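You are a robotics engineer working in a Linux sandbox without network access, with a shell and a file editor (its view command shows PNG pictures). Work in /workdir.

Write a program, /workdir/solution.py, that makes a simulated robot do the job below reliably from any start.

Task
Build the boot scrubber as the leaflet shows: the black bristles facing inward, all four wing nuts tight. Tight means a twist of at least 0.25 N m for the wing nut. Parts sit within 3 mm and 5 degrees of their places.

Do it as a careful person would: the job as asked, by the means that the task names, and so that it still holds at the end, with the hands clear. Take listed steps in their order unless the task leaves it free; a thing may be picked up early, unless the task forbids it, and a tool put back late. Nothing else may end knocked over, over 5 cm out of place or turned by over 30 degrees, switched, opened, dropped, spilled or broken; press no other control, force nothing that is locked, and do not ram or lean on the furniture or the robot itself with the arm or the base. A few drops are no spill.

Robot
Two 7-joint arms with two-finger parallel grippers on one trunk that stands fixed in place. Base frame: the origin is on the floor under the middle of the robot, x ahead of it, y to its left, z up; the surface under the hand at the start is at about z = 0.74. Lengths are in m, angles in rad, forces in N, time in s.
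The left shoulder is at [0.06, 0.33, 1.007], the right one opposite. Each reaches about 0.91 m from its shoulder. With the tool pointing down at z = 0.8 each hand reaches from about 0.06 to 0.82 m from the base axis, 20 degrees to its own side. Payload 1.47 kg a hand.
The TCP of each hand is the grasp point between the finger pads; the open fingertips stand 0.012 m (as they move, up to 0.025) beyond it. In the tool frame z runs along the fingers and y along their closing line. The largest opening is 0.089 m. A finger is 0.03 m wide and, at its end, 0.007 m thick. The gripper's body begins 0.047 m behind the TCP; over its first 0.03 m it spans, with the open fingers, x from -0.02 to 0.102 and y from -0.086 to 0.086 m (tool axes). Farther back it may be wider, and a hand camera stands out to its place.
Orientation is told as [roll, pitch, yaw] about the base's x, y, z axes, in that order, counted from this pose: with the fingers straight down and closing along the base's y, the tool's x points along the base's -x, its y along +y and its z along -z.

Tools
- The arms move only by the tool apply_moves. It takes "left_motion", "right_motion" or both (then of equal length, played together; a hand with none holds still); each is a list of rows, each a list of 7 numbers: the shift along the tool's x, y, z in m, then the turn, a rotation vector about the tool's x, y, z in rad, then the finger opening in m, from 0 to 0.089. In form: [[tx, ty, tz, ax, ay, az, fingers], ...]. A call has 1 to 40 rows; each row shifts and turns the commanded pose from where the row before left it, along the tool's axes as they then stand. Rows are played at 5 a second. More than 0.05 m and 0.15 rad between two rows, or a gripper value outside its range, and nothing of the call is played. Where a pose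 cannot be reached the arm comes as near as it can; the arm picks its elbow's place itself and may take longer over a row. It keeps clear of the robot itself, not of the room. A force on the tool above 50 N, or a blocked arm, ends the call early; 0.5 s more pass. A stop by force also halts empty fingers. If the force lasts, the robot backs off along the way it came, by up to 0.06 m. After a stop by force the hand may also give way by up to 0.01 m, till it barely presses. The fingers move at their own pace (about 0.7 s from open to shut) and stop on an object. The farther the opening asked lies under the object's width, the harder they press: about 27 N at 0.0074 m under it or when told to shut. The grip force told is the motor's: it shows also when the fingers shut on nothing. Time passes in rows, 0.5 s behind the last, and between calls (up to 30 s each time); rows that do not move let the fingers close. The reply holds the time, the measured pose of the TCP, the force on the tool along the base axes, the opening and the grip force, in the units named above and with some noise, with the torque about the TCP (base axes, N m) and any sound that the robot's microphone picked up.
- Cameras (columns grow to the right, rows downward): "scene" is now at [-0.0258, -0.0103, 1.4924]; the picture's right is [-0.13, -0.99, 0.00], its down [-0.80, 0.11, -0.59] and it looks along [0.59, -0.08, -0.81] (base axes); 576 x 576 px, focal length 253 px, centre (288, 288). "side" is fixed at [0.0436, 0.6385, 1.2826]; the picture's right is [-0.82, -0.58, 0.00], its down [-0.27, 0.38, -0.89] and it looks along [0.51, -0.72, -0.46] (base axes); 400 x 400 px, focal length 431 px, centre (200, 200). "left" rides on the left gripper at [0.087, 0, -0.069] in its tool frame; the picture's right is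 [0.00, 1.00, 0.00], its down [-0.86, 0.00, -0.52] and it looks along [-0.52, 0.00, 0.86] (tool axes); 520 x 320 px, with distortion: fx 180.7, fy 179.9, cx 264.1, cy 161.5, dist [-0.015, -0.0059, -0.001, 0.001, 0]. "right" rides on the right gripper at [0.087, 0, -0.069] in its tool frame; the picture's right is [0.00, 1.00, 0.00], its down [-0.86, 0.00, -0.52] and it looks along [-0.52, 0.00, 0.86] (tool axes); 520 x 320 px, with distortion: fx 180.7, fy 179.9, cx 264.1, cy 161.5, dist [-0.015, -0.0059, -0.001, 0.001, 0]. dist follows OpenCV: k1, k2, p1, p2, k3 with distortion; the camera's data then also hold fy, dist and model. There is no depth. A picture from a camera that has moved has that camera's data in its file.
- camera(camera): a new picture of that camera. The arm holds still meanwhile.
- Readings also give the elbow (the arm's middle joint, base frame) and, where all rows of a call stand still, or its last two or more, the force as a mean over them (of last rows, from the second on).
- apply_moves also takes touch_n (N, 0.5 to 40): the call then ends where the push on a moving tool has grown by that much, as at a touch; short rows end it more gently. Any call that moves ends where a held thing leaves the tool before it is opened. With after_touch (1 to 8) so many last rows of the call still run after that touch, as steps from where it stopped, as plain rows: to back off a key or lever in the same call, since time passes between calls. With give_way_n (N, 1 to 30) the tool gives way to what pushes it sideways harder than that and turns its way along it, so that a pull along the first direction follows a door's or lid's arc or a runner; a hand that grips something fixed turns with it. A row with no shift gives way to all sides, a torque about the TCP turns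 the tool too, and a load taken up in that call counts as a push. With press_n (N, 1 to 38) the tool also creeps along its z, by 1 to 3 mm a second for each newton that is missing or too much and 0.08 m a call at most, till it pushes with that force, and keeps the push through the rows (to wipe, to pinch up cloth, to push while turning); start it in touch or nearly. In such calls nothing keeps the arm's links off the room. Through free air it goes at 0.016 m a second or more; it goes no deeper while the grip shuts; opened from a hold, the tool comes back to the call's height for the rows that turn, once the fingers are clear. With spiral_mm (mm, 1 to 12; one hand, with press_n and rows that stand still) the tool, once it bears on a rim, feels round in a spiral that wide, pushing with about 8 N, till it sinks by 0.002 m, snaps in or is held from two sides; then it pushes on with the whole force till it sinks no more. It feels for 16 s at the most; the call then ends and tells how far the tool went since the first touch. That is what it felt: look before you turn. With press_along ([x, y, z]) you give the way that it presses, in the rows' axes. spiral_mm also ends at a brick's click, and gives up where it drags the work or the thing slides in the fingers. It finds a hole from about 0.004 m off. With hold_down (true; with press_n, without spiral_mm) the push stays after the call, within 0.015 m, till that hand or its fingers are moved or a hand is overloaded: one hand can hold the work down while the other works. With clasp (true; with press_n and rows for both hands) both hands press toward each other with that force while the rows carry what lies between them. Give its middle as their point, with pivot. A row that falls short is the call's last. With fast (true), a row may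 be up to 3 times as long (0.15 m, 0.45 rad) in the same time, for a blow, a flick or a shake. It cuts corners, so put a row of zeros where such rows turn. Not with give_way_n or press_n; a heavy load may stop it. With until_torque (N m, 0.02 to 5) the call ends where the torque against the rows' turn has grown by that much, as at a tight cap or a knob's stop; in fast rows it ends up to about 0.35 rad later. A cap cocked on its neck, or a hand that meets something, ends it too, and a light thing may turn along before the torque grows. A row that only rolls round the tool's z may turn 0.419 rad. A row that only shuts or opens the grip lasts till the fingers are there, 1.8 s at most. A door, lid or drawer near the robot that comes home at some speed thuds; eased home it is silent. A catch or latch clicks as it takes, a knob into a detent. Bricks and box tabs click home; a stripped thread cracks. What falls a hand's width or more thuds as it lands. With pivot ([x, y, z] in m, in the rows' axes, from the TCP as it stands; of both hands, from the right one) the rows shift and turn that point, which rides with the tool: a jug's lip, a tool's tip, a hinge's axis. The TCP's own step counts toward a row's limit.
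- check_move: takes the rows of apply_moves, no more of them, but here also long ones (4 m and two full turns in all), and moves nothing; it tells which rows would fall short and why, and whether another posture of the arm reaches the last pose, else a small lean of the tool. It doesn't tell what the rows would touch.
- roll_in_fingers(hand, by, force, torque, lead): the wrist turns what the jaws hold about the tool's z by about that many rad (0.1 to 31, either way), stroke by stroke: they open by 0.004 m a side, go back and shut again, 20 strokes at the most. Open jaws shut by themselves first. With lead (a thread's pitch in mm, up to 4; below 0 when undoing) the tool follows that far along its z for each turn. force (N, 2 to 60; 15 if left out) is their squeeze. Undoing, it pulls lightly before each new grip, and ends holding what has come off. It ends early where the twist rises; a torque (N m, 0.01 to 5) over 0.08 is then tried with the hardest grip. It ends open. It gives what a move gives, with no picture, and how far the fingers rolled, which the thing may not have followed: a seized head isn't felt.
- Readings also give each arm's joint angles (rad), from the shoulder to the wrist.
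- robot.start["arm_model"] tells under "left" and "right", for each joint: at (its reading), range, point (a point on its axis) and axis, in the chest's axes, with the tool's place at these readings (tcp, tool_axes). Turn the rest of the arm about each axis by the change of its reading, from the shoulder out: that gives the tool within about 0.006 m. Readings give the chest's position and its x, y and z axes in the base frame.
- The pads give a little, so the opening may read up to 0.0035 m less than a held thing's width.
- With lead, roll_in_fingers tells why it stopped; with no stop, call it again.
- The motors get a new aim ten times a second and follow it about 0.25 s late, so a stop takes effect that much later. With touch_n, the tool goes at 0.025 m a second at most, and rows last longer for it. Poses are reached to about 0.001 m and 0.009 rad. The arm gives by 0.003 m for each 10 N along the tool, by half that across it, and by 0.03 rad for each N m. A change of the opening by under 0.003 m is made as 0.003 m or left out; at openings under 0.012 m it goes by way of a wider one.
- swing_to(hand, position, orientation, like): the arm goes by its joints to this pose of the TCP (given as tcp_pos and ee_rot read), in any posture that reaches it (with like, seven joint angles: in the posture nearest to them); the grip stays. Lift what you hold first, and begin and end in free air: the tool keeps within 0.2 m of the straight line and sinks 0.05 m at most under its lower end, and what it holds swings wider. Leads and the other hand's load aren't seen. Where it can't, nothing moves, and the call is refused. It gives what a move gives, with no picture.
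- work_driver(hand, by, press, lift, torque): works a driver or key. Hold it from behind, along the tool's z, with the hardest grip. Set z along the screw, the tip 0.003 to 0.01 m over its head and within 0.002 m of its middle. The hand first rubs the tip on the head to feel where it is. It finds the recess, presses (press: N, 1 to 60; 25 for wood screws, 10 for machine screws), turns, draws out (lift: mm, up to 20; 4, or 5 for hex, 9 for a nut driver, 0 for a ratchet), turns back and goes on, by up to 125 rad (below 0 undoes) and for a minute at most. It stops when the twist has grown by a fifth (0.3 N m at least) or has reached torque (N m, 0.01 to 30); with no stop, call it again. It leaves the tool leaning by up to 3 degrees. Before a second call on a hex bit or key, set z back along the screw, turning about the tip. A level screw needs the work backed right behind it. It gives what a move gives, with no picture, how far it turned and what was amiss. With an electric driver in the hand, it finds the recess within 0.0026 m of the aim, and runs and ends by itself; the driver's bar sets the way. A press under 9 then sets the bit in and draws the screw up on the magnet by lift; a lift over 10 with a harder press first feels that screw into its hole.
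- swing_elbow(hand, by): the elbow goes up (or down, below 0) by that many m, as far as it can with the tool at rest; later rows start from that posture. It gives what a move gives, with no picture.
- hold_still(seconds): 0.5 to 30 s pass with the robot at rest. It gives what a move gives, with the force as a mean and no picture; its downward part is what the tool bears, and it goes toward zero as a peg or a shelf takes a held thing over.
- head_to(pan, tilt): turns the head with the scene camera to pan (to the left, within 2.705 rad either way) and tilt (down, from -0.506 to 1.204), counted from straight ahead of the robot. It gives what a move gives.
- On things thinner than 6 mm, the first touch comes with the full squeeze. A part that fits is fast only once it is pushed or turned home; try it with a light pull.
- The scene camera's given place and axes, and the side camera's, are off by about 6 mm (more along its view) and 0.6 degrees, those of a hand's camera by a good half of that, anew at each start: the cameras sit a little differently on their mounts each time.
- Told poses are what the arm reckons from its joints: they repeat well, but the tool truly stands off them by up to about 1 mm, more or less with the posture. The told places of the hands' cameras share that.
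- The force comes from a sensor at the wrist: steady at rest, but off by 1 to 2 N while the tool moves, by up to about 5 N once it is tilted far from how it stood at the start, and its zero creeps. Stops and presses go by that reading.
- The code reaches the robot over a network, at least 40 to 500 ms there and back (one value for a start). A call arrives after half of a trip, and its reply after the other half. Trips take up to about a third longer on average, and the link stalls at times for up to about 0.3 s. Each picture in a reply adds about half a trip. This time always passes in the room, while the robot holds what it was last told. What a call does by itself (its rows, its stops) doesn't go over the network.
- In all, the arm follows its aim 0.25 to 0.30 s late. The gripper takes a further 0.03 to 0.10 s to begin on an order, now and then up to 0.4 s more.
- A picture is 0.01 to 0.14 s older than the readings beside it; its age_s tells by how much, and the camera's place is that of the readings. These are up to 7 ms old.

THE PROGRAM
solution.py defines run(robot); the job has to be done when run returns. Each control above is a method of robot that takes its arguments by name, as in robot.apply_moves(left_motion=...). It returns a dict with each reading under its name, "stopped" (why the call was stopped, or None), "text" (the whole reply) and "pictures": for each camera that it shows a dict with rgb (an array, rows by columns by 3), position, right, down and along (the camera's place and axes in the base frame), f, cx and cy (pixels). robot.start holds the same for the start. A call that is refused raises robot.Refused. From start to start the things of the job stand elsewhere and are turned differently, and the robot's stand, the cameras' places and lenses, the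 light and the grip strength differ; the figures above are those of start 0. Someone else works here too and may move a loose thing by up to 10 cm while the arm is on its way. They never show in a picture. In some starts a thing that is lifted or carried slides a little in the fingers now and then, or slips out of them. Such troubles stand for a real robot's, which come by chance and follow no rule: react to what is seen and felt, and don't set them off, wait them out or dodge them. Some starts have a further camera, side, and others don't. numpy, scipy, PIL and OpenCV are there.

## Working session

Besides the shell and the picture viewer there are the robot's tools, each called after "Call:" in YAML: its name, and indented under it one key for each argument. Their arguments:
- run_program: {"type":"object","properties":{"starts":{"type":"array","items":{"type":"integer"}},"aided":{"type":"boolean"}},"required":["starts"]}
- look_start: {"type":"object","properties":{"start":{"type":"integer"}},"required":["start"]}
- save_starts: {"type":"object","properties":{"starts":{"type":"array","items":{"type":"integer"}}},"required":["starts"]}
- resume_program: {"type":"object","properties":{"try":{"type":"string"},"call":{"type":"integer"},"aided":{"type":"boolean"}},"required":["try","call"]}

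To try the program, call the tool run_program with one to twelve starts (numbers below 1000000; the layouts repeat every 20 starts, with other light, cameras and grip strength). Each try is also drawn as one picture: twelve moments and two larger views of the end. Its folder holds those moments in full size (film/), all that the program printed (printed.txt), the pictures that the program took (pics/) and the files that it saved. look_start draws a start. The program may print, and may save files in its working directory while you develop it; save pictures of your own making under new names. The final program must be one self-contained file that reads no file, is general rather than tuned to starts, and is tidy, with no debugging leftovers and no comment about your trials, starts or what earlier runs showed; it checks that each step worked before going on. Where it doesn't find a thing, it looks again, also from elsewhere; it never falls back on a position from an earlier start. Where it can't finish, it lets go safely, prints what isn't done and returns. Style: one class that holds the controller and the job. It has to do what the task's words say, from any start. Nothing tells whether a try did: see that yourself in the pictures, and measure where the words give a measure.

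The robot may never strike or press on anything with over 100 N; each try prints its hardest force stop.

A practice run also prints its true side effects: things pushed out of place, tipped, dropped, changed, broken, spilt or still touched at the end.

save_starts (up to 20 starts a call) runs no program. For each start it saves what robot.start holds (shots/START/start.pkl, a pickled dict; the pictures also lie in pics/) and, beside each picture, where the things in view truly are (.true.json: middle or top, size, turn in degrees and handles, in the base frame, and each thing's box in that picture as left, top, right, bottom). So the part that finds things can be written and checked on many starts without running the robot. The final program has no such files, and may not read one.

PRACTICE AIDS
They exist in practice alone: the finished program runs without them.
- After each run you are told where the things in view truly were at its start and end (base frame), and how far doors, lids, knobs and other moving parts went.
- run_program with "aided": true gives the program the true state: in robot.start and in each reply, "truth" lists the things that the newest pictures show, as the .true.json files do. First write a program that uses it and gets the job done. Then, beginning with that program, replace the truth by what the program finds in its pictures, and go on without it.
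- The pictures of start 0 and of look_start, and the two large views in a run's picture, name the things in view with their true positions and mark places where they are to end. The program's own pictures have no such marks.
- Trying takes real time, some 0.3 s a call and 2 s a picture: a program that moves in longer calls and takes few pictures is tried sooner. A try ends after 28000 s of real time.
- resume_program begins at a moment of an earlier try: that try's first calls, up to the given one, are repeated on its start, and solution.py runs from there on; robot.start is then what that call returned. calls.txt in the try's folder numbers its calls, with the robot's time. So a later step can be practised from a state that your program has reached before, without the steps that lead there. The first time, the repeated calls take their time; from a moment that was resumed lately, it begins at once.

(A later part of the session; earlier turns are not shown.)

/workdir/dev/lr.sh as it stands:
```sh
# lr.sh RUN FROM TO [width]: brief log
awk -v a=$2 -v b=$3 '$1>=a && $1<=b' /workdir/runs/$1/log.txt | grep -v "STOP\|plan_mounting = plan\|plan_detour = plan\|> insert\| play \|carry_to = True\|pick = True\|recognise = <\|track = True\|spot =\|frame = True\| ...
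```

Call:
run_program:
  starts: [40,43,45,48]
  aided: true

```text
start 40: the program ran to its end; ended at 1253 s after 513 calls; force stops 0; side effects: none; picture: runs/014_start40/film.png
truly, at the start (base frame, m): scrubber frame middle [0.481, -0.053, 0.794], turned -1.0 degrees; sole brush middle [0.565, 0.186, 0.761], turned -85.0 degrees; side brush middle [0.574, 0.292, 0.76], turned -78.0 degrees; sole brush middle [0.552, -0.247, 0.761], turned 98.0 degrees; side brush middle [0.693, -0.387, 0.76], turned -120.0 degrees; mud bar middle [0.392, 0.215, 0.766], turned -101.0 degrees; wing nut middle [0.663, -0.006, 0.751], turned -67.0 degrees; wing nut middle [0.347, -0.342, 0.751], turned 59.0 degrees; wing nut middle [0.343, -0.232, 0.751], turned -80.0 degrees; wing nut middle [0.408, -0.5, 0.751], turned 67.0 degrees; slotted rest middle [0.392, 0.215, 0.748], turned -101.0 degrees; peg board middle [0.399, -0.305, 0.748], turned -90.0 degrees; scrubber leaflet middle [0.837, 0.056, 0.873], turned -79.0 degrees
truly, at the end (base frame, m): scrubber frame middle [0.481, -0.053, 0.794], turned -1.0 degrees; sole brush middle [0.45, -0.04, 0.773], turned 179.0 degrees; side brush middle [0.573, -0.042, 0.812], turned 179.0 degrees; sole brush middle [0.513, -0.042, 0.773], turned 179.0 degrees; side brush middle [0.389, -0.039, 0.812], turned -1.0 degrees; mud bar middle [0.478, -0.151, 0.774], turned -1.0 degrees; wing nut middle [0.663, -0.006, 0.751], turned -67.0 degrees; wing nut middle [0.347, -0.342, 0.751], turned 59.0 degrees; wing nut middle [0.343, -0.232, 0.751], turned -80.0 degrees; wing nut middle [0.408, -0.5, 0.751], turned 67.0 degrees; peg board middle [0.399, -0.305, 0.748], turned -90.0 degrees; slotted rest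 middle [0.392, 0.215, 0.748], turned -101.0 degrees

start 43: the program ran to its end; ended at 1568 s after 569 calls; force stops 0; side effects: none; picture: runs/014_start43/film.png
truly, at the start (base frame, m): scrubber frame middle [0.45, 0.029, 0.794], turned -81.0 degrees; sole brush middle [0.432, 0.269, 0.761], turned -93.0 degrees; side brush middle [0.563, 0.384, 0.76], turned 70.0 degrees; sole brush middle [0.449, -0.191, 0.761], turned -87.0 degrees; side brush middle [0.531, -0.319, 0.76], turned -131.0 degrees; mud bar middle [0.282, 0.321, 0.766], turned -99.0 degrees; wing nut middle [0.27, -0.007, 0.751], turned -146.0 degrees; wing nut middle [0.299, -0.225, 0.759], turned 0.0 degrees; wing nut middle [0.255, -0.168, 0.751], turned 83.0 degrees; wing nut middle [0.373, -0.349, 0.751], turned 66.0 degrees; peg board middle [0.299, -0.255, 0.748], turned -90.0 degrees; slotted rest middle [0.282, 0.321, 0.748], turned -99.0 degrees
truly, at the end (base frame, m): scrubber frame middle [0.45, 0.029, 0.794], turned -81.0 degrees; sole brush middle [0.457, 0.061, 0.773], turned -81.0 degrees; side brush middle [0.448, 0.12, 0.812], turned -81.0 degrees; sole brush middle [0.467, 0.0, 0.773], turned 99.0 degrees; side brush middle [0.476, -0.058, 0.812], turned 99.0 degrees; mud bar middle [0.353, 0.014, 0.774], turned -81.0 degrees; wing nut middle [0.27, -0.007, 0.751], turned -146.0 degrees; wing nut middle [0.299, -0.225, 0.759], turned 0.0 degrees; wing nut middle [0.255, -0.168, 0.751], turned 83.0 degrees; wing nut middle [0.373, -0.349, 0.751], turned 66.0 degrees; slotted rest middle [0.28, 0.321, 0.748], turned -99.0 degrees; peg board middle [0.299, -0.255, 0.748], turned -90.0 degrees

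start 45: the program ran to its end; ended at 1793 s after 841 calls; force stops 0; side effects: none; picture: runs/014_start45/film.png
truly, at the start (base frame, m): scrubber frame middle [0.434, 0.049, 0.794], turned -90.0 degrees; sole brush middle [0.375, 0.295, 0.761], turned 4.0 degrees; side brush middle [0.527, 0.371, 0.76], turned -54.0 degrees; sole brush middle [0.485, -0.134, 0.761], turned -88.0 degrees; side brush middle [0.45, -0.26, 0.76], turned 84.0 degrees; mud bar middle [0.285, 0.328, 0.766], turned -99.0 degrees; wing nut middle [0.41, -0.436, 0.751], turned -64.0 degrees; wing nut middle [0.447, -0.341, 0.751], turned -139.0 degrees; wing nut middle [0.264, -0.102, 0.751], turned -74.0 degrees; wing nut middle [0.377, -0.363, 0.751], turned 0.0 degrees; peg board middle [0.299, -0.255, 0.748], turned -90.0 degrees; slotted rest middle [0.285, 0.328, 0.748], turned -99.0 degrees
truly, at the end (base frame, m): scrubber frame middle [0.434, 0.049, 0.794], turned -90.0 degrees; sole brush middle [0.447, 0.08, 0.773], turned 90.0 degrees; side brush middle [0.532, 0.374, 0.76], turned -53.0 degrees; sole brush middle [0.446, 0.018, 0.773], turned -90.0 degrees; side brush middle [0.446, -0.042, 0.812], turned 90.0 degrees; mud bar middle [0.337, 0.049, 0.774], turned 90.0 degrees; wing nut middle [0.41, -0.436, 0.751], turned -64.0 degrees; wing nut middle [0.447, -0.341, 0.751], turned -139.0 degrees; wing nut middle [0.264, -0.102, 0.751], turned -74.0 degrees; wing nut middle [0.377, -0.363, 0.751], turned 0.0 degrees; slotted rest middle [0.283, 0.328, 0.748], turned -99.0 degrees; hand brush middle [0.834, 0.51, 0.779], turned -84.0 degrees; peg board middle [0.299, -0.255, 0.748], turned -90.0 degrees; scrubber leaflet middle [0.749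, 0.019, 0.873], turned -73.0 degrees
Traceback (most recent call last):
  File "solution.py", line 1601, in run
    try: _TEST(job) if '_TEST' in globals() else job.work()
         ~~~~~^^^^^
  File "solution.py", line 1630, in _TEST
    while job.free_seats(kind): job.mount(kind)
                                ~~~~~~~~~^^^^^^
  File "solution.py", line 1569, in g
    try: r = f(self, *a, **k)
             ~^^^^^^^^^^^^^^^
  File "solution.py", line 1476, in mount
    raise RuntimeError(f"a {kind} would not go into its place")
RuntimeError: a side brush would not go into its place

start 48: the program ran to its end; ended at 743 s after 288 calls; force stops 0; side effects: none; picture: runs/014_start48/film.png
truly, at the start (base frame, m): scrubber frame middle [0.423, 0.004, 0.794], turned 173.0 degrees; sole brush middle [0.453, 0.194, 0.761], turned -85.0 degrees; side brush middle [0.503, 0.362, 0.76], turned 30.0 degrees; sole brush middle [0.476, -0.187, 0.761], turned -94.0 degrees; side brush middle [0.41, -0.392, 0.76], turned -8.0 degrees; mud bar middle [0.296, 0.285, 0.766], turned -80.0 degrees; wing nut middle [0.333, -0.45, 0.751], turned -177.0 degrees; wing nut middle [0.513, -0.264, 0.751], turned 51.0 degrees; wing nut middle [0.256, -0.472, 0.751], turned -85.0 degrees; wing nut middle [0.291, -0.203, 0.759], turned -20.0 degrees; peg board middle [0.294, -0.284, 0.748], turned -76.0 degrees; scrubber leaflet middle [0.699, -0.008, 0.873], turned -92.0 degrees
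truly, at the end (base frame, m): scrubber frame middle [0.423, 0.004, 0.794], turned 173.0 degrees; sole brush middle [0.391, -0.005, 0.773], turned 173.0 degrees; side brush middle [0.512, -0.02, 0.812], turned 173.0 degrees; sole brush middle [0.453, -0.012, 0.773], turned -7.0 degrees; side brush middle [0.332, 0.004, 0.812], turned -7.0 degrees; mud bar middle [0.436, 0.101, 0.774], turned -7.0 degrees; wing nut middle [0.333, -0.45, 0.751], turned -177.0 degrees; wing nut middle [0.513, -0.264, 0.751], turned 51.0 degrees; wing nut middle [0.256, -0.472, 0.751], turned -85.0 degrees; wing nut middle [0.291, -0.203, 0.759], turned -20.0 degrees; slotted rest middle [0.296, 0.285, 0.748], turned -80.0 degrees; peg board middle [0.294, -0.284, 0.748], turned -76.0 degrees
```

```bash
cd /workdir/dev; for s in 40 43; do echo == $s; sh lr.sh 014_start$s 0 9999 150 | grep -v CHECK | grep -i "TOPPLE\|RESULT\|pass_on\|inspect\|pick = F\|insert = \|> mount\|set_down\|Trace\|mh = F" ; done
```

```text
== 40
 30 p 12 90 TOPPLE SO
 34 p 14 102 inspect SO<.552 -.246 .739 y7 t0> ERR[ 0 0 -0.3] tt0
 46 p 16 121 > mount SO
 50 p 18 128 inspect SO<.551 -.250 .740 y-169 t0> ERR[0 0 0. ] tt0
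 70 p 24 171 inspect SO<.512 -.041 .751 y-90 t0> ERR[ 0 0 -0.2] tt0
 70 p 24 171 > mount SO
 75 p 26 188 inspect SO<.564 .185 .738 y5 t0> ERR[-0 -0 -1.4] tt0
 96 p 32 233 inspect SO<.450 -.040 .750 y-91 t0> ERR[ 0. -0 -1.4] tt0
 96 p 32 233 TOPPLE B
 100 p 34 241 inspect B<.391 .214 .741 y79 t0> ERR[-0 -0 -2. ] tt0
 114 p 36 265 > mount B
 118 p 38 274 inspect B<.522 .454 .741 y76 t89> ERR[-0 0 -1.6] tt90
 129 p 39 292 pick = False B<.522 .454 .741 y76 t89>
 133 p 41 298 inspect B<.565 .443 .738 y-103 t84> ERR[-1 0 -2.5] tt90
 144 p 42 320 pick = False B<.566 .445 .738 y-103 t84>
 148 p 44 326 inspect B<.551 .448 .739 y-107 t88> ERR[-0 1. -3.1] tt90
 160 p 45 346 pick = False B<.550 .446 .739 y-106 t88>
 164 p 47 354 inspect B<.550 .447 .739 y-106 t87> ERR[-0 -0 -2.6] tt90
 174 p 48 371 pick = False B<.551 .450 .739 y-106 t88>
 178 p 50 378 inspect B<.551 .447 .739 y-107 t88> ERR[-0 -0 -3. ] tt90
 190 p 52 397 > pass_on B<.550 .448 .757 y-107 t88> plan(left c7 seatNone ax2 w0.045 op0.071 gc1 <.541 .488 .762 y-107 t178> tw1 -> <.460 .000 .960 y-
 198 p 53 430 pass_on = plan(right c2 seat0 ax1 w0.006 op0.032 gc2 <.036 .000 .050 y0 t180> tw4 -> <.514 -.151 .802 y-1 t179> tw3.5) B<.494 -.000 .926
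 212 p 57 463 inspect B<.484 -.150 .765 y-0 t11> ERR[ 0 -0 -0.7] tt168
 235 p 63 510 inspect B<.486 -.151 .765 y179 t11> ERR[ 1 0 -0.6] tt168
 258 p 69 558 inspect B<.485 -.150 .765 y178 t11> ERR[ 0 0 -0.9] tt168
 284 p 75 623 inspect B<.478 -.150 .750 y179 t0> ERR[ 0 0 -1.1] tt180
 284 p 75 623 TOPPLE SI
 288 p 77 632 inspect SI<.700 -.375 .739 y149 t0> ERR[ 0 -0 -0.4] tt0
 300 p 79 654 > mount SI
 304 p 81 665 inspect SI<.650 -.387 .740 y-173 t0> ERR[ 0. -0 -0. ] tt0
 327 p 87 723 inspect SI<.375 -.038 .792 y-91 t0> ERR[0 0 0.2] tt0
 327 p 87 723 > mount SI
 332 p 89 739 inspect SI<.570 .304 .738 y-168 t0> ERR[-0 -1. -1.2] tt0
 342 p 92 760 insert = False SI<.587 -.041 .873 y88 t0> hold<-.000 -.014 -.034 y0 t0>
 347 p 92 777 set_down = None SI<.571 .305 .738 y-168 t0>
 351 p 94 785 inspect SI<.571 .305 .738 y-168 t0> ERR[-0 -0 -1.7] tt0
 376 p103 854 insert = False SI<.585 -.042 .853 y89 t0> hold<-.000 -.014 -.027 y-0 t0>
 377 p103 862 set_down = None SI<.572 .305 .740 y-169 t0>
 381 p105 870 inspect SI<.577 .299 .737 y-167 t0> ERR[-0 -0 -2.2] tt0
 406 p114 939 insert = False SI<.586 -.043 .854 y88 t0> hold<.000 -.013 -.027 y0 t0>
 407 p114 947 set_down = None SI<.576 .299 .740 y-167 t0>
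 411 p116 954 inspect SI<.576 .306 .737 y-164 t0> ERR[-1 -0 -2.2] tt0
 436 p125 1024 insert = False SI<.585 -.043 .854 y88 t0> hold<-.000 -.014 -.034 y0 t0>
 441 p125 1042 set_down = None SI<.576 .306 .738 y-164 t0>
 445 p127 1049 inspect SI<.576 .306 .738 y-164 t0> ERR[-0 -0 -1.7] tt0
 468 p135 1114 insert = False SI<.587 -.042 .880 y89 t0> hold<.000 -.014 -.027 y0 t0>
 473 p135 1133 set_down = None SI<.577 .306 .738 y-164 t0>
 477 p137 1140 inspect SI<.577 .306 .738 y-164 t0> ERR[-0 -0 -1.6] tt0
 512 p148 1245 inspect SI<.586 -.041 .790 y88 t0> ERR[-0 0 -2. ] tt0
== 43
 30 p 12 96 TOPPLE SO
 34 p 14 108 inspect SO<.448 -.190 .739 y2 t0> ERR[-0 0 -0.3] tt0
 47 p 16 140 > mount SO
 51 p 18 152 inspect SO<.730 -.456 .740 y-49 t0> ERR[-0 0 0.2] tt0
 73 p 24 202 inspect SO<.466 .001 .751 y9 t0> ERR[-0 0 -0.3] tt0
 73 p 24 202 > mount SO
 78 p 26 219 inspect SO<.431 .271 .740 y176 t6> ERR[-0 -0 0.4] tt0
 88 p 29 235 mh = False SO<.432 .270 .859 y176 t6> hold<.000 .000 -.046 y-0 t0> ERR[ -2 -21 119.5] tt0
 88 p 29 235 insert = False SO<.432 .270 .859 y176 t6> hold<.000 .000 -.046 y-0 t0>
 89 p 29 238 set_down = None SO<.432 .270 .740 y176 t6>
 93 p 31 245 inspect SO<.434 .290 .740 y176 t0> ERR[-0 0 -0. ] tt0
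 114 p 37 292 inspect SO<.456 .061 .752 y-171 t0> ERR[-0 0 -0. ] tt0
 114 p 37 292 TOPPLE B
 119 p 39 311 inspect B<.282 .321 .741 y-99 t0> ERR[ 0 0 -1.9] tt0
 135 p 41 355 > mount B
 139 p 43 364 inspect B<.385 .462 .742 y149 t88> ERR[-0. 0. 0.6] tt90
 150 p 44 385 pick = False B<.385 .463 .742 y148 t88>
 154 p 46 392 inspect B<.385 .463 .743 y148 t89> ERR[-0 0 0.5] tt90
 166 p 47 414 pick = False B<.384 .463 .743 y148 t89>
 170 p 49 421 inspect B<.385 .463 .743 y148 t89> ERR[-0 1. 0.3] tt90
 181 p 51 439 > pass_on B<.385 .464 .759 y149 t90> plan(left c7 seatNone ax2 w0.045 op0.071 gc1 <.428 .464 .764 y148 t179> tw5 -> <.460 .000 .960 y-0 
 190 p 52 478 pass_on = plan(right c1 seat0 ax1 w0.006 op0.032 gc2 <.036 .000 .050 y0 t180> tw4 -> <.358 -.020 .803 y-81 t179> tw5.4) B<.493 .000 .928
 202 p 56 511 inspect B<.352 .014 .750 y-81 t0> ERR[-0 0 -1.3] tt180
 202 p 56 511 TOPPLE SI
 207 p 58 528 inspect SI<.557 .371 .739 y-19 t0> ERR[-0 0 -0.2] tt0
 220 p 60 559 > mount SI
 224 p 62 570 inspect SI<.533 .391 .738 y134 t0> ERR[-0 -1. -1.5] tt0
 245 p 68 628 inspect SI<.444 .134 .791 y-171 t0> ERR[-1 0 -0.4] tt0
 245 p 68 628 > mount SI
 250 p 70 644 inspect SI<.540 -.308 .739 y138 t0> ERR[-0 -0. -0.3] tt0
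 262 p 73 672 insert = False SI<.477 -.072 .883 y8 t0> hold<.000 .014 -.027 y-180 t0>
 267 p 73 691 set_down = None SI<.540 -.308 .747 y139 t0>
 271 p 75 698 inspect SI<.540 -.309 .739 y138 t0> ERR[-1 0 -0.4] tt0
 295 p 83 767 insert = False SI<.476 -.072 .881 y8 t0> hold<-.000 .013 -.027 y-179 t0>
 300 p 83 788 set_down = None SI<.540 -.308 .739 y138 t0>
 304 p 85 795 inspect SI<.540 -.309 .739 y139 t1> ERR[-0 0 -0.2] tt0
 328 p 93 866 insert = False SI<.477 -.072 .874 y8 t0> hold<.000 .014 -.034 y179 t0>
 333 p 93 885 set_down = None SI<.541 -.309 .740 y138 t1>
 337 p 95 892 inspect SI<.540 -.310 .739 y138 t1> ERR[-0 -0 -0.4] tt0
 362 p103 963 insert = False SI<.476 -.072 .877 y8 t0> hold<-.000 .014 -.032 y179 t0>
 367 p103 982 set_down = None SI<.540 -.309 .739 y138 t1>
 371 p105 989 inspect SI<.539 -.310 .739 y138 t1> ERR[-0 0 -0. ] tt0
 395 p113 1059 insert = False SI<.474 -.072 .877 y9 t0> hold<.000 .014 -.031 y-179 t0>
 396 p113 1066 set_down = None SI<.534 -.277 .740 y119 t0>
 400 p115 1073 inspect SI<.527 -.258 .739 y110 t0> ERR[-0 0 -0.4] tt0
 424 p123 1141 insert = False SI<.477 -.072 .881 y9 t0> hold<-.000 .013 -.027 y-179 t0>
 429 p123 1161 set_down = None SI<.527 -.259 .739 y110 t0>
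 433 p125 1169 inspect SI<.527 -.259 .739 y110 t0> ERR[-0 0 -0.2] tt0
 457 p133 1237 insert = False SI<.477 -.072 .881 y8 t0> hold<-.000 .013 -.027 y-180 t0>
 462 p133 1257 set_down = None SI<.527 -.259 .740 y110 t0>
 466 p135 1265 inspect SI<.527 -.259 .739 y110 t0> ERR[-0 0 -0.3] tt0
 490 p143 1334 insert = False SI<.477 -.072 .870 y8 t0> hold<-.000 .013 -.039 y179 t0>
 495 p143 1350 set_down = None SI<.528 -.259 .740 y110 t0>
 499 p145 1358 inspect SI<.527 -.259 .739 y111 t0> ERR[-0 0 -0.4] tt0
 524 p153 1428 insert = False SI<.476 -.072 .876 y8 t0> hold<.000 .013 -.032 y-180 t0>
 525 p153 1434 set_down = None SI<.514 -.198 .740 y76 t0>
 529 p155 1441 inspect SI<.506 -.174 .745 y61 t3> ERR[-0 0 -0.2] tt4
 568 p166 1560 inspect SI<.477 -.071 .792 y8 t0> ERR[-0 0 -0. ] tt0
```

```bash
cd /workdir/dev; for s in 45 48; do echo == $s; sh lr.sh 014_start$s 0 9999 150 | grep -v CHECK | grep -i "TOPPLE\|RESULT\|pass_on\|inspect\|pick = F\|insert = \|> mount\|set_down\|Trace\|mh = F" ; done
```

```text
== 45
 30 p 12 81 TOPPLE SO
 34 p 14 90 inspect SO<.375 .295 .739 y93 t0> ERR[ 0 0 -0.7] tt0
 47 p 16 116 > mount SO
 51 p 18 129 inspect SO<.439 .546 .739 y45 t0> ERR[ 0 -0 -0.1] tt0
 71 p 24 164 inspect SO<.446 .079 .751 y0 t0> ERR[-0 -0 -0.1] tt0
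 71 p 24 164 > mount SO
 76 p 26 177 inspect SO<.486 -.135 .739 y2 t0> ERR[ 1 -1 -0.8] tt0
 98 p 32 212 inspect SO<.447 .017 .752 y-0 t0> ERR[ 1 -1. 0.2] tt0
 98 p 32 212 TOPPLE B
 103 p 34 226 inspect B<.284 .328 .743 y-98 t0> ERR[-0 0 -0.4] tt0
 120 p 36 261 > mount B
 124 p 38 269 inspect B<.462 .502 .740 y-93 t88> ERR[-0 0 -2.4] tt90
 135 p 39 285 pick = False B<.462 .499 .740 y-93 t89>
 139 p 41 292 inspect B<.418 .504 .741 y86 t89> ERR[ 0 0 -1.1] tt90
 150 p 42 308 pick = False B<.417 .504 .742 y86 t89>
 154 p 44 314 inspect B<.462 .502 .741 y-92 t89> ERR[ 0 0 -1.4] tt90
 167 p 45 334 pick = False B<.462 .502 .741 y-93 t89>
 171 p 47 342 inspect B<.418 .504 .741 y86 t88> ERR[ 0 0 -1. ] tt90
 181 p 48 356 pick = False B<.417 .503 .740 y86 t88>
 185 p 50 362 inspect B<.417 .504 .743 y87 t88> ERR[0 0 0.8] tt90
 196 p 51 377 pick = False B<.417 .505 .742 y86 t88>
 200 p 53 383 inspect B<.462 .502 .742 y-93 t89> ERR[-0 0 -0.5] tt90
 209 p 55 399 > pass_on B<.460 .500 .757 y-93 t90> plan(left c7 seatNone ax2 w0.045 op0.071 gc1 <.440 .526 .765 y-93 t168> tw0 -> <.460 .000 .960 y-0 
 217 p 56 432 pass_on = plan(right c2 seat0 ax1 w0.006 op0.032 gc1 <.036 .000 .041 y0 t180> tw4 -> <.338 .012 .793 y-90 t179> tw5.6) B<.479 -.004 .924
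 229 p 60 461 inspect B<.339 .050 .752 y-90 t0> ERR[2 1 0.6] tt180
 229 p 60 461 TOPPLE SI
 233 p 62 470 inspect SI<.449 -.275 .739 y-6 t0> ERR[ 1. -1 -1. ] tt0
 245 p 64 493 > mount SI
 249 p 66 504 inspect SI<.605 -.307 .739 y27 t0> ERR[ 0 -1 -0.7] tt0
 270 p 72 548 inspect SI<.447 -.057 .791 y-0 t0> ERR[ 1 -1. -0.6] tt0
 270 p 72 548 > mount SI
 275 p 74 562 inspect SI<.518 .382 .739 y-144 t0> ERR[-0. 0 -0.6] tt0
 285 p 77 579 insert = False SI<.448 .153 .881 y179 t0> hold<.000 -.013 -.027 y0 t0>
 290 p 77 594 set_down = None SI<.519 .382 .739 y-144 t0>
 294 p 79 599 inspect SI<.519 .383 .739 y-144 t0> ERR[-0. -0 -0.6] tt0
 314 p 87 642 insert = False SI<.445 .154 .881 y179 t0> hold<.000 -.013 -.027 y0 t0>
 319 p 87 657 set_down = None SI<.520 .382 .739 y-144 t0>
 323 p 89 662 inspect SI<.519 .383 .739 y-144 t0> ERR[ 0 -0 -0.1] tt0
 343 p 97 706 insert = False SI<.447 .154 .881 y-179 t0> hold<.000 -.014 -.027 y0 t0>
 348 p 97 720 set_down = None SI<.520 .383 .740 y-144 t0>
 352 p 99 726 inspect SI<.519 .383 .739 y-144 t0> ERR[ 0 -0 -0.3] tt0
 372 p107 769 insert = False SI<.447 .154 .881 y179 t0> hold<-.000 -.014 -.028 y0 t0>
 377 p107 783 set_down = None SI<.520 .383 .739 y-143 t0>
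 381 p109 789 inspect SI<.519 .382 .740 y-143 t0> ERR[ 0 -0 0.1] tt0
 401 p117 832 insert = False SI<.447 .153 .880 y-179 t0> hold<.000 -.014 -.028 y0 t0>
 406 p117 846 set_down = None SI<.519 .382 .739 y-143 t0>
 410 p119 852 inspect SI<.519 .382 .739 y-143 t0> ERR[-0 0 -0.4] tt0
 430 p127 895 insert = False SI<.446 .153 .880 y179 t0> hold<.001 -.014 -.027 y-0 t0>
 435 p127 910 set_down = None SI<.519 .382 .739 y-143 t0>
 439 p129 915 inspect SI<.518 .382 .739 y-143 t0> ERR[ 0 0 -0.5] tt0
 459 p137 958 insert = False SI<.447 .153 .880 y-179 t0> hold<-.000 -.014 -.028 y0 t0>
 464 p137 973 set_down = None SI<.519 .383 .739 y-143 t0>
 468 p139 978 inspect SI<.518 .383 .739 y-143 t0> ERR[ 0. -0 -0.6] tt0
 488 p147 1021 insert = False SI<.447 .153 .880 y-179 t0> hold<.000 -.013 -.028 y0 t0>
 493 p147 1036 set_down = None SI<.518 .382 .739 y-143 t0>
 497 p149 1041 inspect SI<.518 .383 .739 y-143 t0> ERR[ 0 0 -0.4] tt0
 517 p157 1084 insert = False SI<.445 .153 .880 y179 t0> hold<.000 -.014 -.027 y0 t0>
 522 p157 1099 set_down = None SI<.518 .383 .740 y-143 t0>
 526 p159 1104 inspect SI<.518 .383 .739 y-143 t0> ERR[ 0. 0 -0.2] tt0
 546 p167 1148 insert = False SI<.446 .153 .879 y-179 t0> hold<.000 -.013 -.028 y0 t0>
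 551 p167 1162 set_down = None SI<.519 .383 .739 y-143 t0>
 555 p169 1168 inspect SI<.518 .383 .739 y-143 t0> ERR[ 0 0 -0.3] tt0
 575 p177 1210 insert = False SI<.446 .154 .881 y179 t0> hold<-.000 -.013 -.028 y-0 t0>
 580 p177 1225 set_down = None SI<.520 .383 .740 y-143 t0>
 584 p179 1230 inspect SI<.519 .383 .739 y-143 t0> ERR[ 0 0 -0.3] tt0
 604 p187 1273 insert = False SI<.445 .155 .881 y179 t0> hold<.000 -.013 -.027 y0 t0>
 609 p187 1288 set_down = None SI<.520 .384 .739 y-143 t0>
 613 p189 1293 inspect SI<.520 .384 .740 y-143 t0> ERR[-0 -0 -0. ] tt0
 633 p197 1336 insert = False SI<.446 .153 .880 y-180 t0> hold<-.000 -.013 -.028 y-0 t0>
 638 p197 1351 set_down = None SI<.521 .384 .739 y-143 t0>
 642 p199 1356 inspect SI<.520 .384 .739 y-143 t0> ERR[ 0 0 -0.5] tt0
 662 p207 1399 insert = False SI<.447 .153 .880 y179 t0> hold<.000 -.013 -.027 y-0 t0>
 667 p207 1414 set_down = None SI<.521 .385 .739 y-143 t0>
 671 p209 1419 inspect SI<.520 .385 .739 y-143 t0> ERR[ 0 -0 -0.3] tt0
 691 p217 1462 insert = False SI<.445 .153 .881 y-180 t0> hold<.000 -.013 -.028 y0 t0>
 696 p217 1477 set_down = None SI<.521 .384 .739 y-143 t0>
 700 p219 1482 inspect SI<.520 .384 .739 y-143 t0> ERR[ 0. 0 -0.7] tt0
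 720 p227 1525 insert = False SI<.445 .153 .879 y179 t0> hold<-.000 -.013 -.028 y0 t0>
 725 p227 1540 set_down = None SI<.522 .385 .739 y-143 t0>
 729 p229 1545 inspect SI<.521 .384 .739 y-143 t0> ERR[-0 -0 -0.2] tt0
 749 p237 1588 insert = False SI<.447 .153 .881 y180 t0> hold<-.000 -.013 -.027 y-0 t0>
 754 p237 1603 set_down = None SI<.523 .385 .739 y-143 t0>
 758 p239 1608 inspect SI<.522 .385 .739 y-142 t0> ERR[-0. 0 -0.5] tt0
 778 p247 1651 insert = False SI<.446 .153 .881 y179 t0> hold<.000 -.014 -.027 y-0 t0>
 783 p247 1666 set_down = None SI<.523 .386 .740 y-143 t0>
 787 p249 1672 inspect SI<.522 .386 .739 y-143 t0> ERR[-0 0 -0.7] tt0
 807 p257 1715 insert = False SI<.445 .154 .882 y179 t0> hold<.000 -.013 -.027 y-0 t0>
 812 p257 1730 set_down = None SI<.523 .385 .740 y-143 t0>
 816 p259 1735 inspect SI<.522 .385 .739 y-143 t0> ERR[ 0 0 -0.7] tt0
 836 p267 1778 insert = False SI<.446 .154 .881 y180 t0> hold<-.000 -.013 -.027 y-0 t0>
 841 p267 1793 set_down = None SI<.524 .385 .739 y-143 t0>
 841 p267 1793 Traceback (most recent call last):
== 48
 31 p 12 98 TOPPLE SO
 35 p 14 110 inspect SO<.476 -.186 .739 y175 t0> ERR[ 0 0 -0.4] tt0
 47 p 16 135 > mount SO
 51 p 18 146 inspect SO<.578 -.458 .739 y9 t0> ERR[-0 1. -0.3] tt0
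 71 p 24 187 inspect SO<.452 -.011 .751 y82 t0> ERR[-0 0 -0.6] tt0
 71 p 24 187 > mount SO
 76 p 26 203 inspect SO<.452 .193 .739 y-174 t0> ERR[-0 -0 -0.1] tt0
 96 p 32 245 inspect SO<.390 -.005 .751 y-97 t0> ERR[-0 -0. -0.4] tt0
 96 p 32 245 TOPPLE B
 100 p 34 254 inspect B<.295 .285 .742 y-80 t0> ERR[-0 0 -0.6] tt0
 114 p 36 290 > mount B
 118 p 38 299 inspect B<.346 .454 .742 y151 t88> ERR[-0 -1 -0.2] tt90
 128 p 39 317 pick = False B<.348 .455 .741 y151 t88>
 132 p 41 324 inspect B<.345 .456 .742 y151 t90> ERR[-0 -0. -0.1] tt90
 143 p 43 341 > pass_on B<.348 .456 .756 y151 t90> plan(left c7 seatNone ax2 w0.045 op0.071 gc1 <.392 .456 .766 y151 t168> tw5 -> <.460 .000 .960 y-0 
 146 p 44 355 mh = False B<.490 -.011 .916 y-13 t45> hold<-.030 -.021 -.037 y-180 t90> ERR[37 21 23. ] tt45
 146 p 44 355 pass_on = None B<.490 -.011 .916 y-13 t45> hold<-.030 -.021 -.037 y-180 t90>
 152 p 44 379 set_down = None B<.349 .455 .736 y151 t90>
 156 p 46 386 inspect B<.349 .454 .743 y151 t89> ERR[-0 0 0.4] tt90
 167 p 47 404 pick = False B<.349 .455 .743 y151 t89>
 171 p 49 410 inspect B<.350 .454 .743 y151 t89> ERR[-0 0 0.8] tt90
 181 p 51 427 > pass_on B<.350 .455 .761 y150 t89> plan(left c7 seatNone ax2 w0.045 op0.071 gc1 <.392 .457 .765 y151 t179> tw5 -> <.460 .000 .960 y-0 
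 190 p 52 463 pass_on = plan(right c2 seat0 ax1 w0.006 op0.032 gc2 <.036 .000 .050 y0 t180> tw4 -> <.471 .095 .802 y-7 t179> tw4.1) B<.496 -.001 .926 
 202 p 56 490 inspect B<.435 .101 .749 y-6 t0> ERR[-1. 0. -2.2] tt0
 202 p 56 490 TOPPLE SI
 207 p 58 506 inspect SI<.490 .354 .740 y-60 t0> ERR[-0 -0 0. ] tt0
 220 p 60 541 > mount SI
 224 p 62 550 inspect SI<.580 .407 .753 y161 t89> ERR[-0 -0 -0.1] tt90
 234 p 64 568 > pass_on SI<.579 .408 .772 y160 t89> plan(left c7 seatNone ax2 w0.040 op0.066 gc0 <.605 .419 .769 y-19 t179> tw2 -> <.460 .000 .960 y18
 243 p 65 606 pass_on = plan(right c2 seat1 ax1 w0.028 op0.054 gc3 <.068 -.000 .030 y0 t180> tw4 -> <.533 .046 .822 y82 t179> tw2.4) SI<.478 .002 .935
 259 p 69 656 inspect SI<.525 -.022 .792 y82 t0> ERR[-0 -0 0.1] tt0
 259 p 69 656 > mount SI
 263 p 71 666 inspect SI<.396 -.390 .739 y-97 t0> ERR[ 0 0 -0.4] tt0
 287 p 77 736 inspect SI<.317 .005 .790 y-97 t0> ERR[-0 -0 -1.4] tt0
```

```bash
cd /workdir/dev; awk '$1>=275 && $1<=345' ../runs/014_start45/log.txt | cut -c1-260; echo; awk '$1>=250 && $1<=300' ../runs/014_start43/log.txt | cut -c1-260
```

```text
 275 p 74    562    recognise = <0.5187 0.3826 0.7394 y-144.1 t0.0>  side brush<0.5264 0.3824 0.7400 y-144.3 t0.0> cpu0.5 sup [0.99, 0.99, 0.98, 0.68, 0.98] 5
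 275 p 74    562   inspect = True  side brush<0.5187 0.3826 0.7394 y-144.1 t0.0> ERR[-0.   0.3 -0.6] tt0 cpu0.5
 275 p 74    562   seat_of = None  side brush<0.5187 0.3826 0.7394 y-144.1 t0.0> cpu0.0
 276 p 74    562   plan_mounting = plan(left c0.5 seat1 ax1 w0.056 op0.082 gc0.0 <0.5270 0.3713 0.7669 y35.9 t180.0> tw3.7 -> <0.4486 0.1391 0.8198 y-0.2 t179.9> tw3.6)  side brush<0.5187 0.3826 0.7394 y-144.1 t0.0> cpu0.1
 276 p 74    562   > pick side brush<0.5187 0.3826 0.7394 y-144.1 t0.0> plan(left c0.5 seat1 ax1 w0.056 op0.082 gc0.0 <0.5270 0.3713 0.7669 y35.9 t180.0> tw3.7 -> <0.4486 0.1391 0.8198 y-0.2 t179.9> tw3.6)
 278 p 75    567    track = True  side brush<0.5192 0.3826 0.7397 y-144.1 t0.2> ERR[ 0.4  0.3 -0.3] tt0 cpu0.0 sup [0.92] 1
 279 p 75    568      play 2 {'touch_n': 6} z0.8010 w0.0815 F [0.1, 0.1, 0.0] T [-0.02, 0.05, -0.01] tw3.68
 280 p 75    571      play 7 {'touch_n': 6} z0.7672 w0.0815 F [0.2, 0.1, -0.4] T [-0.02, 0.04, 0.0] tw3.68
 283 p 76    574    measure_hold = True  side brush<0.5195 0.3821 0.7594 y-144.1 t0.3> hold<-0.0000 -0.0138 -0.0276 y-0.0 t0.1> ERR[-0.3 -0.1 -0.5] tt0 cpu0.1 sup [0.86, 0.85, 0.53, 0.5, 0.85] 5
 283 p 76    574   pick = True  side brush<0.5195 0.3821 0.7594 y-144.1 t0.3> hold<-0.0000 -0.0138 -0.0276 y-0.0 t0.1> cpu0.1
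 283 p 76    574   > insert side brush<0.5195 0.3821 0.7594 y-144.1 t0.3> plan(left c0.5 seat1 ax1 w0.056 op0.082 gc0.0 <0.5270 0.3713 0.7669 y35.9 t180.0> tw3.7 -> <0.4486 0.1391 0.8198 y-0.2 t179.9> tw3.6)
 284 p 76    579    carry_to = True  side brush<0.4490 0.1533 0.8815 y179.8 t0.2> hold<-0.0000 -0.0138 -0.0276 y-0.0 t0.1> cpu0.1
 285 p 77    579    measure_hold = True  side brush<0.4489 0.1531 0.8812 y179.8 t0.3> hold<0.0001 -0.0137 -0.0279 y0.0 t0.1> ERR[-0.1  0.1 -0.8] tt0 cpu0.1 sup [0.88, 0.88, 0.9, 0.5, 0.88] 5
 285 p 77    579    track_frame = False frame<0.4482 0.0482 0.7400 y-0.2 t0.1> cpu0.8 sup [0.42, 0.25, 0.29, 0.42, 0.3, 0.29, 0.2, 0.25] 27
 285 p 77    579   insert = False  side brush<0.4489 0.1531 0.8812 y179.8 t0.3> hold<0.0001 -0.0137 -0.0279 y0.0 t0.1> cpu1.0
 286 p 77    585    carry_to = True  side brush<0.5183 0.3821 0.7742 y-143.8 t0.2> hold<0.0001 -0.0137 -0.0279 y0.0 t0.1> cpu0.0
 287 p 77    587      play 9 {'touch_n': 4} z0.7790 w0.0560 F [0.2, -0.1, -1.9] T [0.02, 0.05, -0.01] tw3.67
 288 p 77    591    STOP stopped in row 15 (left hand): the force on the tool changed by as much as was asked; the commanded pose now lies on the row's line, as far along as t {'touch_n': 4}
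 288 p 77    591      play 16 {'touch_n': 4} z0.7673 w0.0560 F [0.4, 0.1, -0.1] T [-0.05, 0.1, 0.0] tw3.68
 290 p 77    594   set_down = None  side brush<0.5199 0.3829 0.7394 y-144.2 t0.3> cpu0.0
 294 p 79    599    recognise = <0.5197 0.3833 0.7394 y-144.3 t0.3>  side brush<0.5199 0.3829 0.7394 y-144.2 t0.3> cpu0.4 sup [0.98, 0.96, 0.97, 0.69, 0.97] 5
 294 p 79    599   inspect = True  side brush<0.5197 0.3833 0.7394 y-144.3 t0.3> ERR[-0.  -0.1 -0.6] tt0 cpu0.5
 304 p 84    625   measure_frame = True frame<0.4463 0.0490 0.7400 y-0.1 t0.1>[ 0.0006  0.0002  0.0029 -0.0097 -0.0008 -0.0036] cpu1.2 sup [0.82, 0.51] 2
 304 p 84    625   seat_of = None  side brush<0.5197 0.3833 0.7394 y-144.3 t0.3> cpu0.0
 305 p 84    625   plan_mounting = plan(left c0.5 seat1 ax1 w0.056 op0.082 gc0.0 <0.5280 0.3719 0.7670 y35.7 t179.9> tw3.7 -> <0.4465 0.1400 0.8196 y-0.1 t179.7> tw3.6)  side brush<0.5197 0.3833 0.7394 y-144.3 t0.3> cpu0.1
 305 p 84    625   > pick side brush<0.5197 0.3833 0.7394 y-144.3 t0.3> plan(left c0.5 seat1 ax1 w0.056 op0.082 gc0.0 <0.5280 0.3719 0.7670 y35.7 t179.9> tw3.7 -> <0.4465 0.1400 0.8196 y-0.1 t179.7> tw3.6)
 307 p 85    630    track = True  side brush<0.5199 0.3833 0.7398 y-144.4 t0.3> ERR[ 0.2 -0.1 -0.3] tt0 cpu0.0 sup [0.93] 1
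 308 p 85    632      play 2 {'touch_n': 6} z0.8013 w0.0823 F [0.3, 0.1, -0.1] T [0.0, 0.07, 0.01] tw3.68
 309 p 85    634      play 7 {'touch_n': 6} z0.7670 w0.0823 F [0.2, -0.1, 0.0] T [0.02, 0.05, -0.01] tw3.67
 312 p 86    637    measure_hold = True  side brush<0.5205 0.3837 0.7600 y-144.5 t0.3> hold<0.0003 -0.0135 -0.0273 y0.0 t0.4> ERR[ 0.8 -0.8 -0.1] tt1 cpu0.1 sup [0.88, 0.88, 0.49, 0.5, 0.88] 5
 312 p 86    637   pick = True  side brush<0.5205 0.3837 0.7600 y-144.5 t0.3> hold<0.0003 -0.0135 -0.0273 y0.0 t0.4> cpu0.1
 312 p 86    637   > insert side brush<0.5205 0.3837 0.7600 y-144.5 t0.3> plan(left c0.5 seat1 ax1 w0.056 op0.082 gc0.0 <0.5280 0.3719 0.7670 y35.7 t179.9> tw3.7 -> <0.4465 0.1400 0.8196 y-0.1 t179.7> tw3.6)
 313 p 86    642    carry_to = True  side brush<0.4462 0.1542 0.8818 y179.7 t0.6> hold<0.0003 -0.0135 -0.0273 y0.0 t0.4> cpu0.1
 314 p 87    642    measure_hold = True  side brush<0.4459 0.1545 0.8818 y179.7 t0.7> hold<0.0006 -0.0139 -0.0274 y0.0 t0.5> ERR[ 0.  -0.3 -0.1] tt0 cpu0.1 sup [0.88, 0.88, 0.49, 0.47, 0.89] 5
 314 p 87    642    track_frame = False frame<0.4463 0.0490 0.7400 y-0.1 t0.1> cpu0.7 sup [0.44, 0.26, 0.44, 0.4, 0.33, 0.33, 0.17, 0.3] 27
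 314 p 87    642   insert = False  side brush<0.4459 0.1545 0.8818 y179.7 t0.7> hold<0.0006 -0.0139 -0.0274 y0.0 t0.5> cpu0.9
 315 p 87    648    carry_to = True  side brush<0.5198 0.3835 0.7762 y-144.1 t0.3> hold<0.0006 -0.0139 -0.0274 y0.0 t0.5> cpu0.0
 316 p 87    650      play 9 {'touch_n': 4} z0.7792 w0.0560 F [0.1, -0.1, -1.7] T [0.01, 0.03, -0.01] tw3.68
 317 p 87    654    STOP stopped in row 15 (left hand): the force on the tool changed by as much as was asked; the commanded pose now lies on the row's line, as far along as t {'touch_n': 4}
 317 p 87    654      play 16 {'touch_n': 4} z0.7673 w0.0560 F [0.1, -0.2, -0.3] T [0.08, 0.0, 0.0] tw3.68
 319 p 87    657   set_down = None  side brush<0.5200 0.3827 0.7399 y-144.1 t0.3> cpu0.0
 323 p 89    662    recognise = <0.5199 0.3831 0.7399 y-144.1 t0.3>  side brush<0.5200 0.3827 0.7399 y-144.1 t0.3> cpu0.4 sup [0.97, 0.96, 0.78, 0.85, 0.97] 5
 323 p 89    662   inspect = True  side brush<0.5199 0.3831 0.7399 y-144.1 t0.3> ERR[ 0.2 -0.3 -0.1] tt0 cpu0.5
 333 p 94    688   measure_frame = True frame<0.4464 0.0490 0.7400 y-0.1 t0.1>[-0.      0.0001  0.0029 -0.0099  0.0012 -0.0035] cpu1.2 sup [0.83, 0.53] 2
 333 p 94    688   seat_of = None  side brush<0.5199 0.3831 0.7399 y-144.1 t0.3> cpu0.0
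 334 p 94    688   plan_mounting = plan(left c0.5 seat1 ax1 w0.056 op0.082 gc0.0 <0.5283 0.3717 0.7675 y35.9 t179.8> tw3.7 -> <0.4465 0.1400 0.8196 y-0.1 t179.9> tw3.6)  side brush<0.5199 0.3831 0.7399 y-144.1 t0.3> cpu0.1
 334 p 94    688   > pick side brush<0.5199 0.3831 0.7399 y-144.1 t0.3> plan(left c0.5 seat1 ax1 w0.056 op0.082 gc0.0 <0.5283 0.3717 0.7675 y35.9 t179.8> tw3.7 -> <0.4465 0.1400 0.8196 y-0.1 t179.9> tw3.6)
 336 p 95    693    track = True  side brush<0.5202 0.3835 0.7399 y-144.1 t0.2> ERR[ 0.4  0.1 -0.1] tt0 cpu0.0 sup [0.92] 1
 337 p 95    695      play 2 {'touch_n': 6} z0.8008 w0.0812 F [0.2, -0.2, -0.4] T [0.03, 0.05, -0.01] tw3.68
 338 p 95    697      play 7 {'touch_n': 6} z0.7676 w0.0812 F [0.4, 0.0, -0.2] T [0.01, 0.08, 0.0] tw3.68
 341 p 96    700    measure_hold = True  side brush<0.5192 0.3834 0.7596 y-144.4 t0.4> hold<0.0007 -0.0141 -0.0279 y0.2 t0.1> ERR[ 0.4 -0.1 -0.5] tt0 cpu0.1 sup [0.88, 0.88, 0.52, 0.48, 0.88] 5
 341 p 96    700   pick = True  side brush<0.5192 0.3834 0.7596 y-144.4 t0.4> hold<0.0007 -0.0141 -0.0279 y0.2 t0.1> cpu0.2
 341 p 96    700   > insert side brush<0.5192 0.3834 0.7596 y-144.4 t0.4> plan(left c0.5 seat1 ax1 w0.056 op0.082 gc0.0 <0.5283 0.3717 0.7675 y35.9 t179.8> tw3.7 -> <0.4465 0.1400 0.8196 y-0.1 t179.9> tw3.6)
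 342 p 96    706    carry_to = True  side brush<0.4475 0.1540 0.8811 y-180.0 t0.3> hold<0.0007 -0.0141 -0.0279 y0.2 t0.1> cpu0.1
 343 p 97    706    measure_hold = True  side brush<0.4475 0.1540 0.8813 y-179.9 t0.3> hold<0.0007 -0.0141 -0.0277 y0.3 t0.2> ERR[ 0.6 -0.   0.3] tt0 cpu0.1 sup [0.89, 0.8, 0.43, 0.42, 0.89] 5
 343 p 97    706    track_frame = False frame<0.4464 0.0490 0.7400 y-0.1 t0.1> cpu0.8 sup [0.44, 0.41, 0.45, 0.4, 0.38, 0.25, 0.18, 0.27] 27
 343 p 97    706   insert = False  side brush<0.4475 0.1540 0.8813 y-179.9 t0.3> hold<0.0007 -0.0141 -0.0277 y0.3 t0.2> cpu1.0
 344 p 97    711    carry_to = True  side brush<0.5194 0.3830 0.7753 y-143.6 t0.2> hold<0.0007 -0.0141 -0.0277 y0.3 t0.2> cpu0.0
 345 p 97    714      play 9 {'touch_n': 4} z0.7789 w0.0560 F [0.5, -0.2, -1.8] T [0.03, 0.09, -0.01] tw3.68

 250 p 70    644    recognise = <0.5400 -0.3085 0.7397 y138.7 t0.0>  side brush<0.5442 -0.3076 0.7400 y141.8 t0.0> cpu0.4 sup [0.87, 0.87, 0.87, 0.64, 0.69] 5
 250 p 70    644   inspect = True  side brush<0.5400 -0.3085 0.7397 y138.7 t0.0> ERR[-0.3 -0.  -0.3] tt0 cpu0.5
 250 p 70    644   seat_of = None  side brush<0.5400 -0.3085 0.7397 y138.7 t0.0> cpu0.0
 252 p 70    644   plan_mounting = plan(right c0.8 seat0 ax1 w0.056 op0.082 gc0.0 <0.5307 -0.3190 0.7672 y138.7 t180.0> tw0.7 -> <0.4752 -0.0584 0.8195 y8.8 t179.8> tw3.6)  side brush<0.5400 -0.3085 0.7397 y138.7 t0.0> cpu0.1
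 252 p 70    644   > pick side brush<0.5400 -0.3085 0.7397 y138.7 t0.0> plan(right c0.8 seat0 ax1 w0.056 op0.082 gc0.0 <0.5307 -0.3190 0.7672 y138.7 t180.0> tw0.7 -> <0.4752 -0.0584 0.8195 y8.8 t179.8> tw3.6)
 254 p 71    652    track = True  side brush<0.5401 -0.3084 0.7399 y138.8 t0.1> ERR[-0.1  0.  -0.1] tt0 cpu0.0 sup [0.95] 1
 255 p 71    654      play 2 {'touch_n': 6} z0.8010 w0.0821 F [0.8, -0.4, -0.6] T [0.06, 0.13, 0.0] tw0.74
 256 p 71    657      play 7 {'touch_n': 6} z0.7678 w0.0821 F [1.0, -0.4, -0.6] T [0.07, 0.15, 0.0] tw0.74
 260 p 72    663    measure_hold = True  side brush<0.5398 -0.3087 0.7589 y138.5 t0.2> hold<0.0001 0.0139 -0.0284 y-180.0 t0.1> ERR[-0.4  0.7 -0.2] tt0 cpu0.1 sup [0.85, 0.85, 0.49, 0.43, 0.86] 5
 260 p 72    663   pick = True  side brush<0.5398 -0.3087 0.7589 y138.5 t0.2> hold<0.0001 0.0139 -0.0284 y-180.0 t0.1> cpu0.1
 260 p 72    663   > insert side brush<0.5398 -0.3087 0.7589 y138.5 t0.2> plan(right c0.8 seat0 ax1 w0.056 op0.082 gc0.0 <0.5307 -0.3190 0.7672 y138.7 t180.0> tw0.7 -> <0.4752 -0.0584 0.8195 y8.8 t179.8> tw3.6)
 261 p 72    672    carry_to = True  side brush<0.4772 -0.0722 0.8824 y8.8 t0.3> hold<0.0001 0.0139 -0.0284 y-180.0 t0.1> cpu0.1
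 262 p 73    672    measure_hold = True  side brush<0.4771 -0.0726 0.8833 y8.8 t0.3> hold<0.0003 0.0143 -0.0275 y-180.0 t0.1> ERR[0.1 0.2 0.3] tt0 cpu0.1 sup [0.83, 0.83, 0.45, 0.35, 0.83] 5
 262 p 73    672    track_frame = False frame<0.4610 0.0315 0.7400 y8.8 t0.2> cpu0.8 sup [0.39, 0.4, 0.34, 0.29, 0.36, 0.19, 0.22, 0.3] 27
 262 p 73    672   insert = False  side brush<0.4771 -0.0726 0.8833 y8.8 t0.3> hold<0.0003 0.0143 -0.0275 y-180.0 t0.1> cpu1.0
 263 p 73    682    carry_to = True  side brush<0.5405 -0.3084 0.7739 y138.9 t0.1> hold<0.0003 0.0143 -0.0275 y-180.0 t0.1> cpu0.0
 264 p 73    685      play 8 {'touch_n': 4} z0.7793 w0.0562 F [0.9, -0.2, -2.1] T [0.02, 0.14, 0.0] tw0.74
 265 p 73    687    STOP stopped in row 7 (right hand): the force on the tool changed by as much as was asked; the commanded pose now lies on the row's line, as far along as t {'touch_n': 4}
 265 p 73    687      play 16 {'touch_n': 4} z0.7745 w0.0562 F [0.4, -0.4, -0.1] T [0.07, 0.24, 0.05] tw0.74
 267 p 73    691   set_down = None  side brush<0.5409 -0.3084 0.7470 y139.0 t0.2> cpu0.0
 271 p 75    698    recognise = <0.5402 -0.3090 0.7396 y138.9 t0.2>  side brush<0.5409 -0.3084 0.7470 y139.0 t0.2> cpu0.5 sup [0.86, 0.85, 0.92, 0.88, 0.59] 5
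 271 p 75    698   inspect = True  side brush<0.5402 -0.3090 0.7396 y138.9 t0.2> ERR[-1.1  0.5 -0.4] tt0 cpu0.5
 282 p 80    730   measure_frame = True frame<0.4612 0.0315 0.7400 y8.7 t0.1>[ 0.002  -0.0013 -0.005  -0.0079  0.002   0.0023] cpu1.3 sup [0.49, 0.81] 2
 282 p 80    730   seat_of = None  side brush<0.5402 -0.3090 0.7396 y138.9 t0.2> cpu0.0
 286 p 80    743   plan_mounting = plan(right c0.8 seat0 ax1 w0.056 op0.082 gc0.0 <0.5309 -0.3195 0.7671 y138.9 t180.0> tw0.7 -> <0.4751 -0.0585 0.8195 y8.7 t179.9> tw3.6)  side brush<0.5402 -0.3090 0.7396 y138.9 t0.2> cpu0.1
 286 p 80    743   > pick side brush<0.5402 -0.3090 0.7396 y138.9 t0.2> plan(right c0.8 seat0 ax1 w0.056 op0.082 gc0.0 <0.5309 -0.3195 0.7671 y138.9 t180.0> tw0.7 -> <0.4751 -0.0585 0.8195 y8.7 t179.9> tw3.6)
 288 p 81    749    track = True  side brush<0.5403 -0.3087 0.7400 y138.8 t0.1> ERR[-1.   0.8  0. ] tt0 cpu0.0 sup [0.93] 1
 289 p 81    751      play 2 {'touch_n': 6} z0.8014 w0.0817 F [1.0, -0.3, -0.4] T [0.05, 0.16, 0.0] tw0.74
 290 p 81    754      play 7 {'touch_n': 6} z0.7669 w0.0817 F [1.0, -0.1, -0.3] T [0.04, 0.14, -0.01] tw0.75
 293 p 82    758    measure_hold = True  side brush<0.5404 -0.3088 0.7594 y138.8 t0.1> hold<-0.0003 0.0138 -0.0279 y-179.8 t0.2> ERR[ 0.2  0.7 -0.6] tt0 cpu0.1 sup [0.85, 0.85, 0.84, 0.39, 0.84] 5
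 293 p 82    758   pick = True  side brush<0.5404 -0.3088 0.7594 y138.8 t0.1> hold<-0.0003 0.0138 -0.0279 y-179.8 t0.2> cpu0.2
 293 p 82    758   > insert side brush<0.5404 -0.3088 0.7594 y138.8 t0.1> plan(right c0.8 seat0 ax1 w0.056 op0.082 gc0.0 <0.5309 -0.3195 0.7671 y138.9 t180.0> tw0.7 -> <0.4751 -0.0585 0.8195 y8.7 t179.9> tw3.6)
 294 p 82    767    carry_to = True  side brush<0.4761 -0.0726 0.8812 y8.8 t0.1> hold<-0.0003 0.0138 -0.0279 y-179.8 t0.2> cpu0.1
 295 p 83    767    measure_hold = True  side brush<0.4763 -0.0726 0.8819 y8.8 t0.0> hold<-0.0005 0.0139 -0.0272 y-179.8 t0.3> ERR[ 1.2  0.2 -0.1] tt0 cpu0.1 sup [0.88, 0.84, 0.44, 0.4, 0.88] 5
 295 p 83    767    track_frame = False frame<0.4612 0.0315 0.7400 y8.7 t0.1> cpu0.8 sup [0.4, 0.42, 0.33, 0.31, 0.37, 0.22, 0.18, 0.27] 27
 295 p 83    767   insert = False  side brush<0.4763 -0.0726 0.8819 y8.8 t0.0> hold<-0.0005 0.0139 -0.0272 y-179.8 t0.3> cpu1.0
 296 p 83    777    carry_to = True  side brush<0.5395 -0.3078 0.7751 y138.8 t0.1> hold<-0.0005 0.0139 -0.0272 y-179.8 t0.3> cpu0.0
 297 p 83    780      play 9 {'touch_n': 4} z0.7794 w0.0562 F [1.4, -0.4, -1.9] T [0.07, 0.22, 0.0] tw0.74
 298 p 83    784    STOP stopped in row 15 (right hand): the force on the tool changed by as much as was asked; the commanded pose now lies on the row's line, as far along as  {'touch_n': 4}
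 298 p 83    784      play 16 {'touch_n': 4} z0.7672 w0.0562 F [1.4, -0.5, -0.8] T [0.07, 0.16, -0.02] tw0.75
 300 p 83    788   set_down = None  side brush<0.5402 -0.3085 0.7399 y138.8 t0.2> cpu0.1
```

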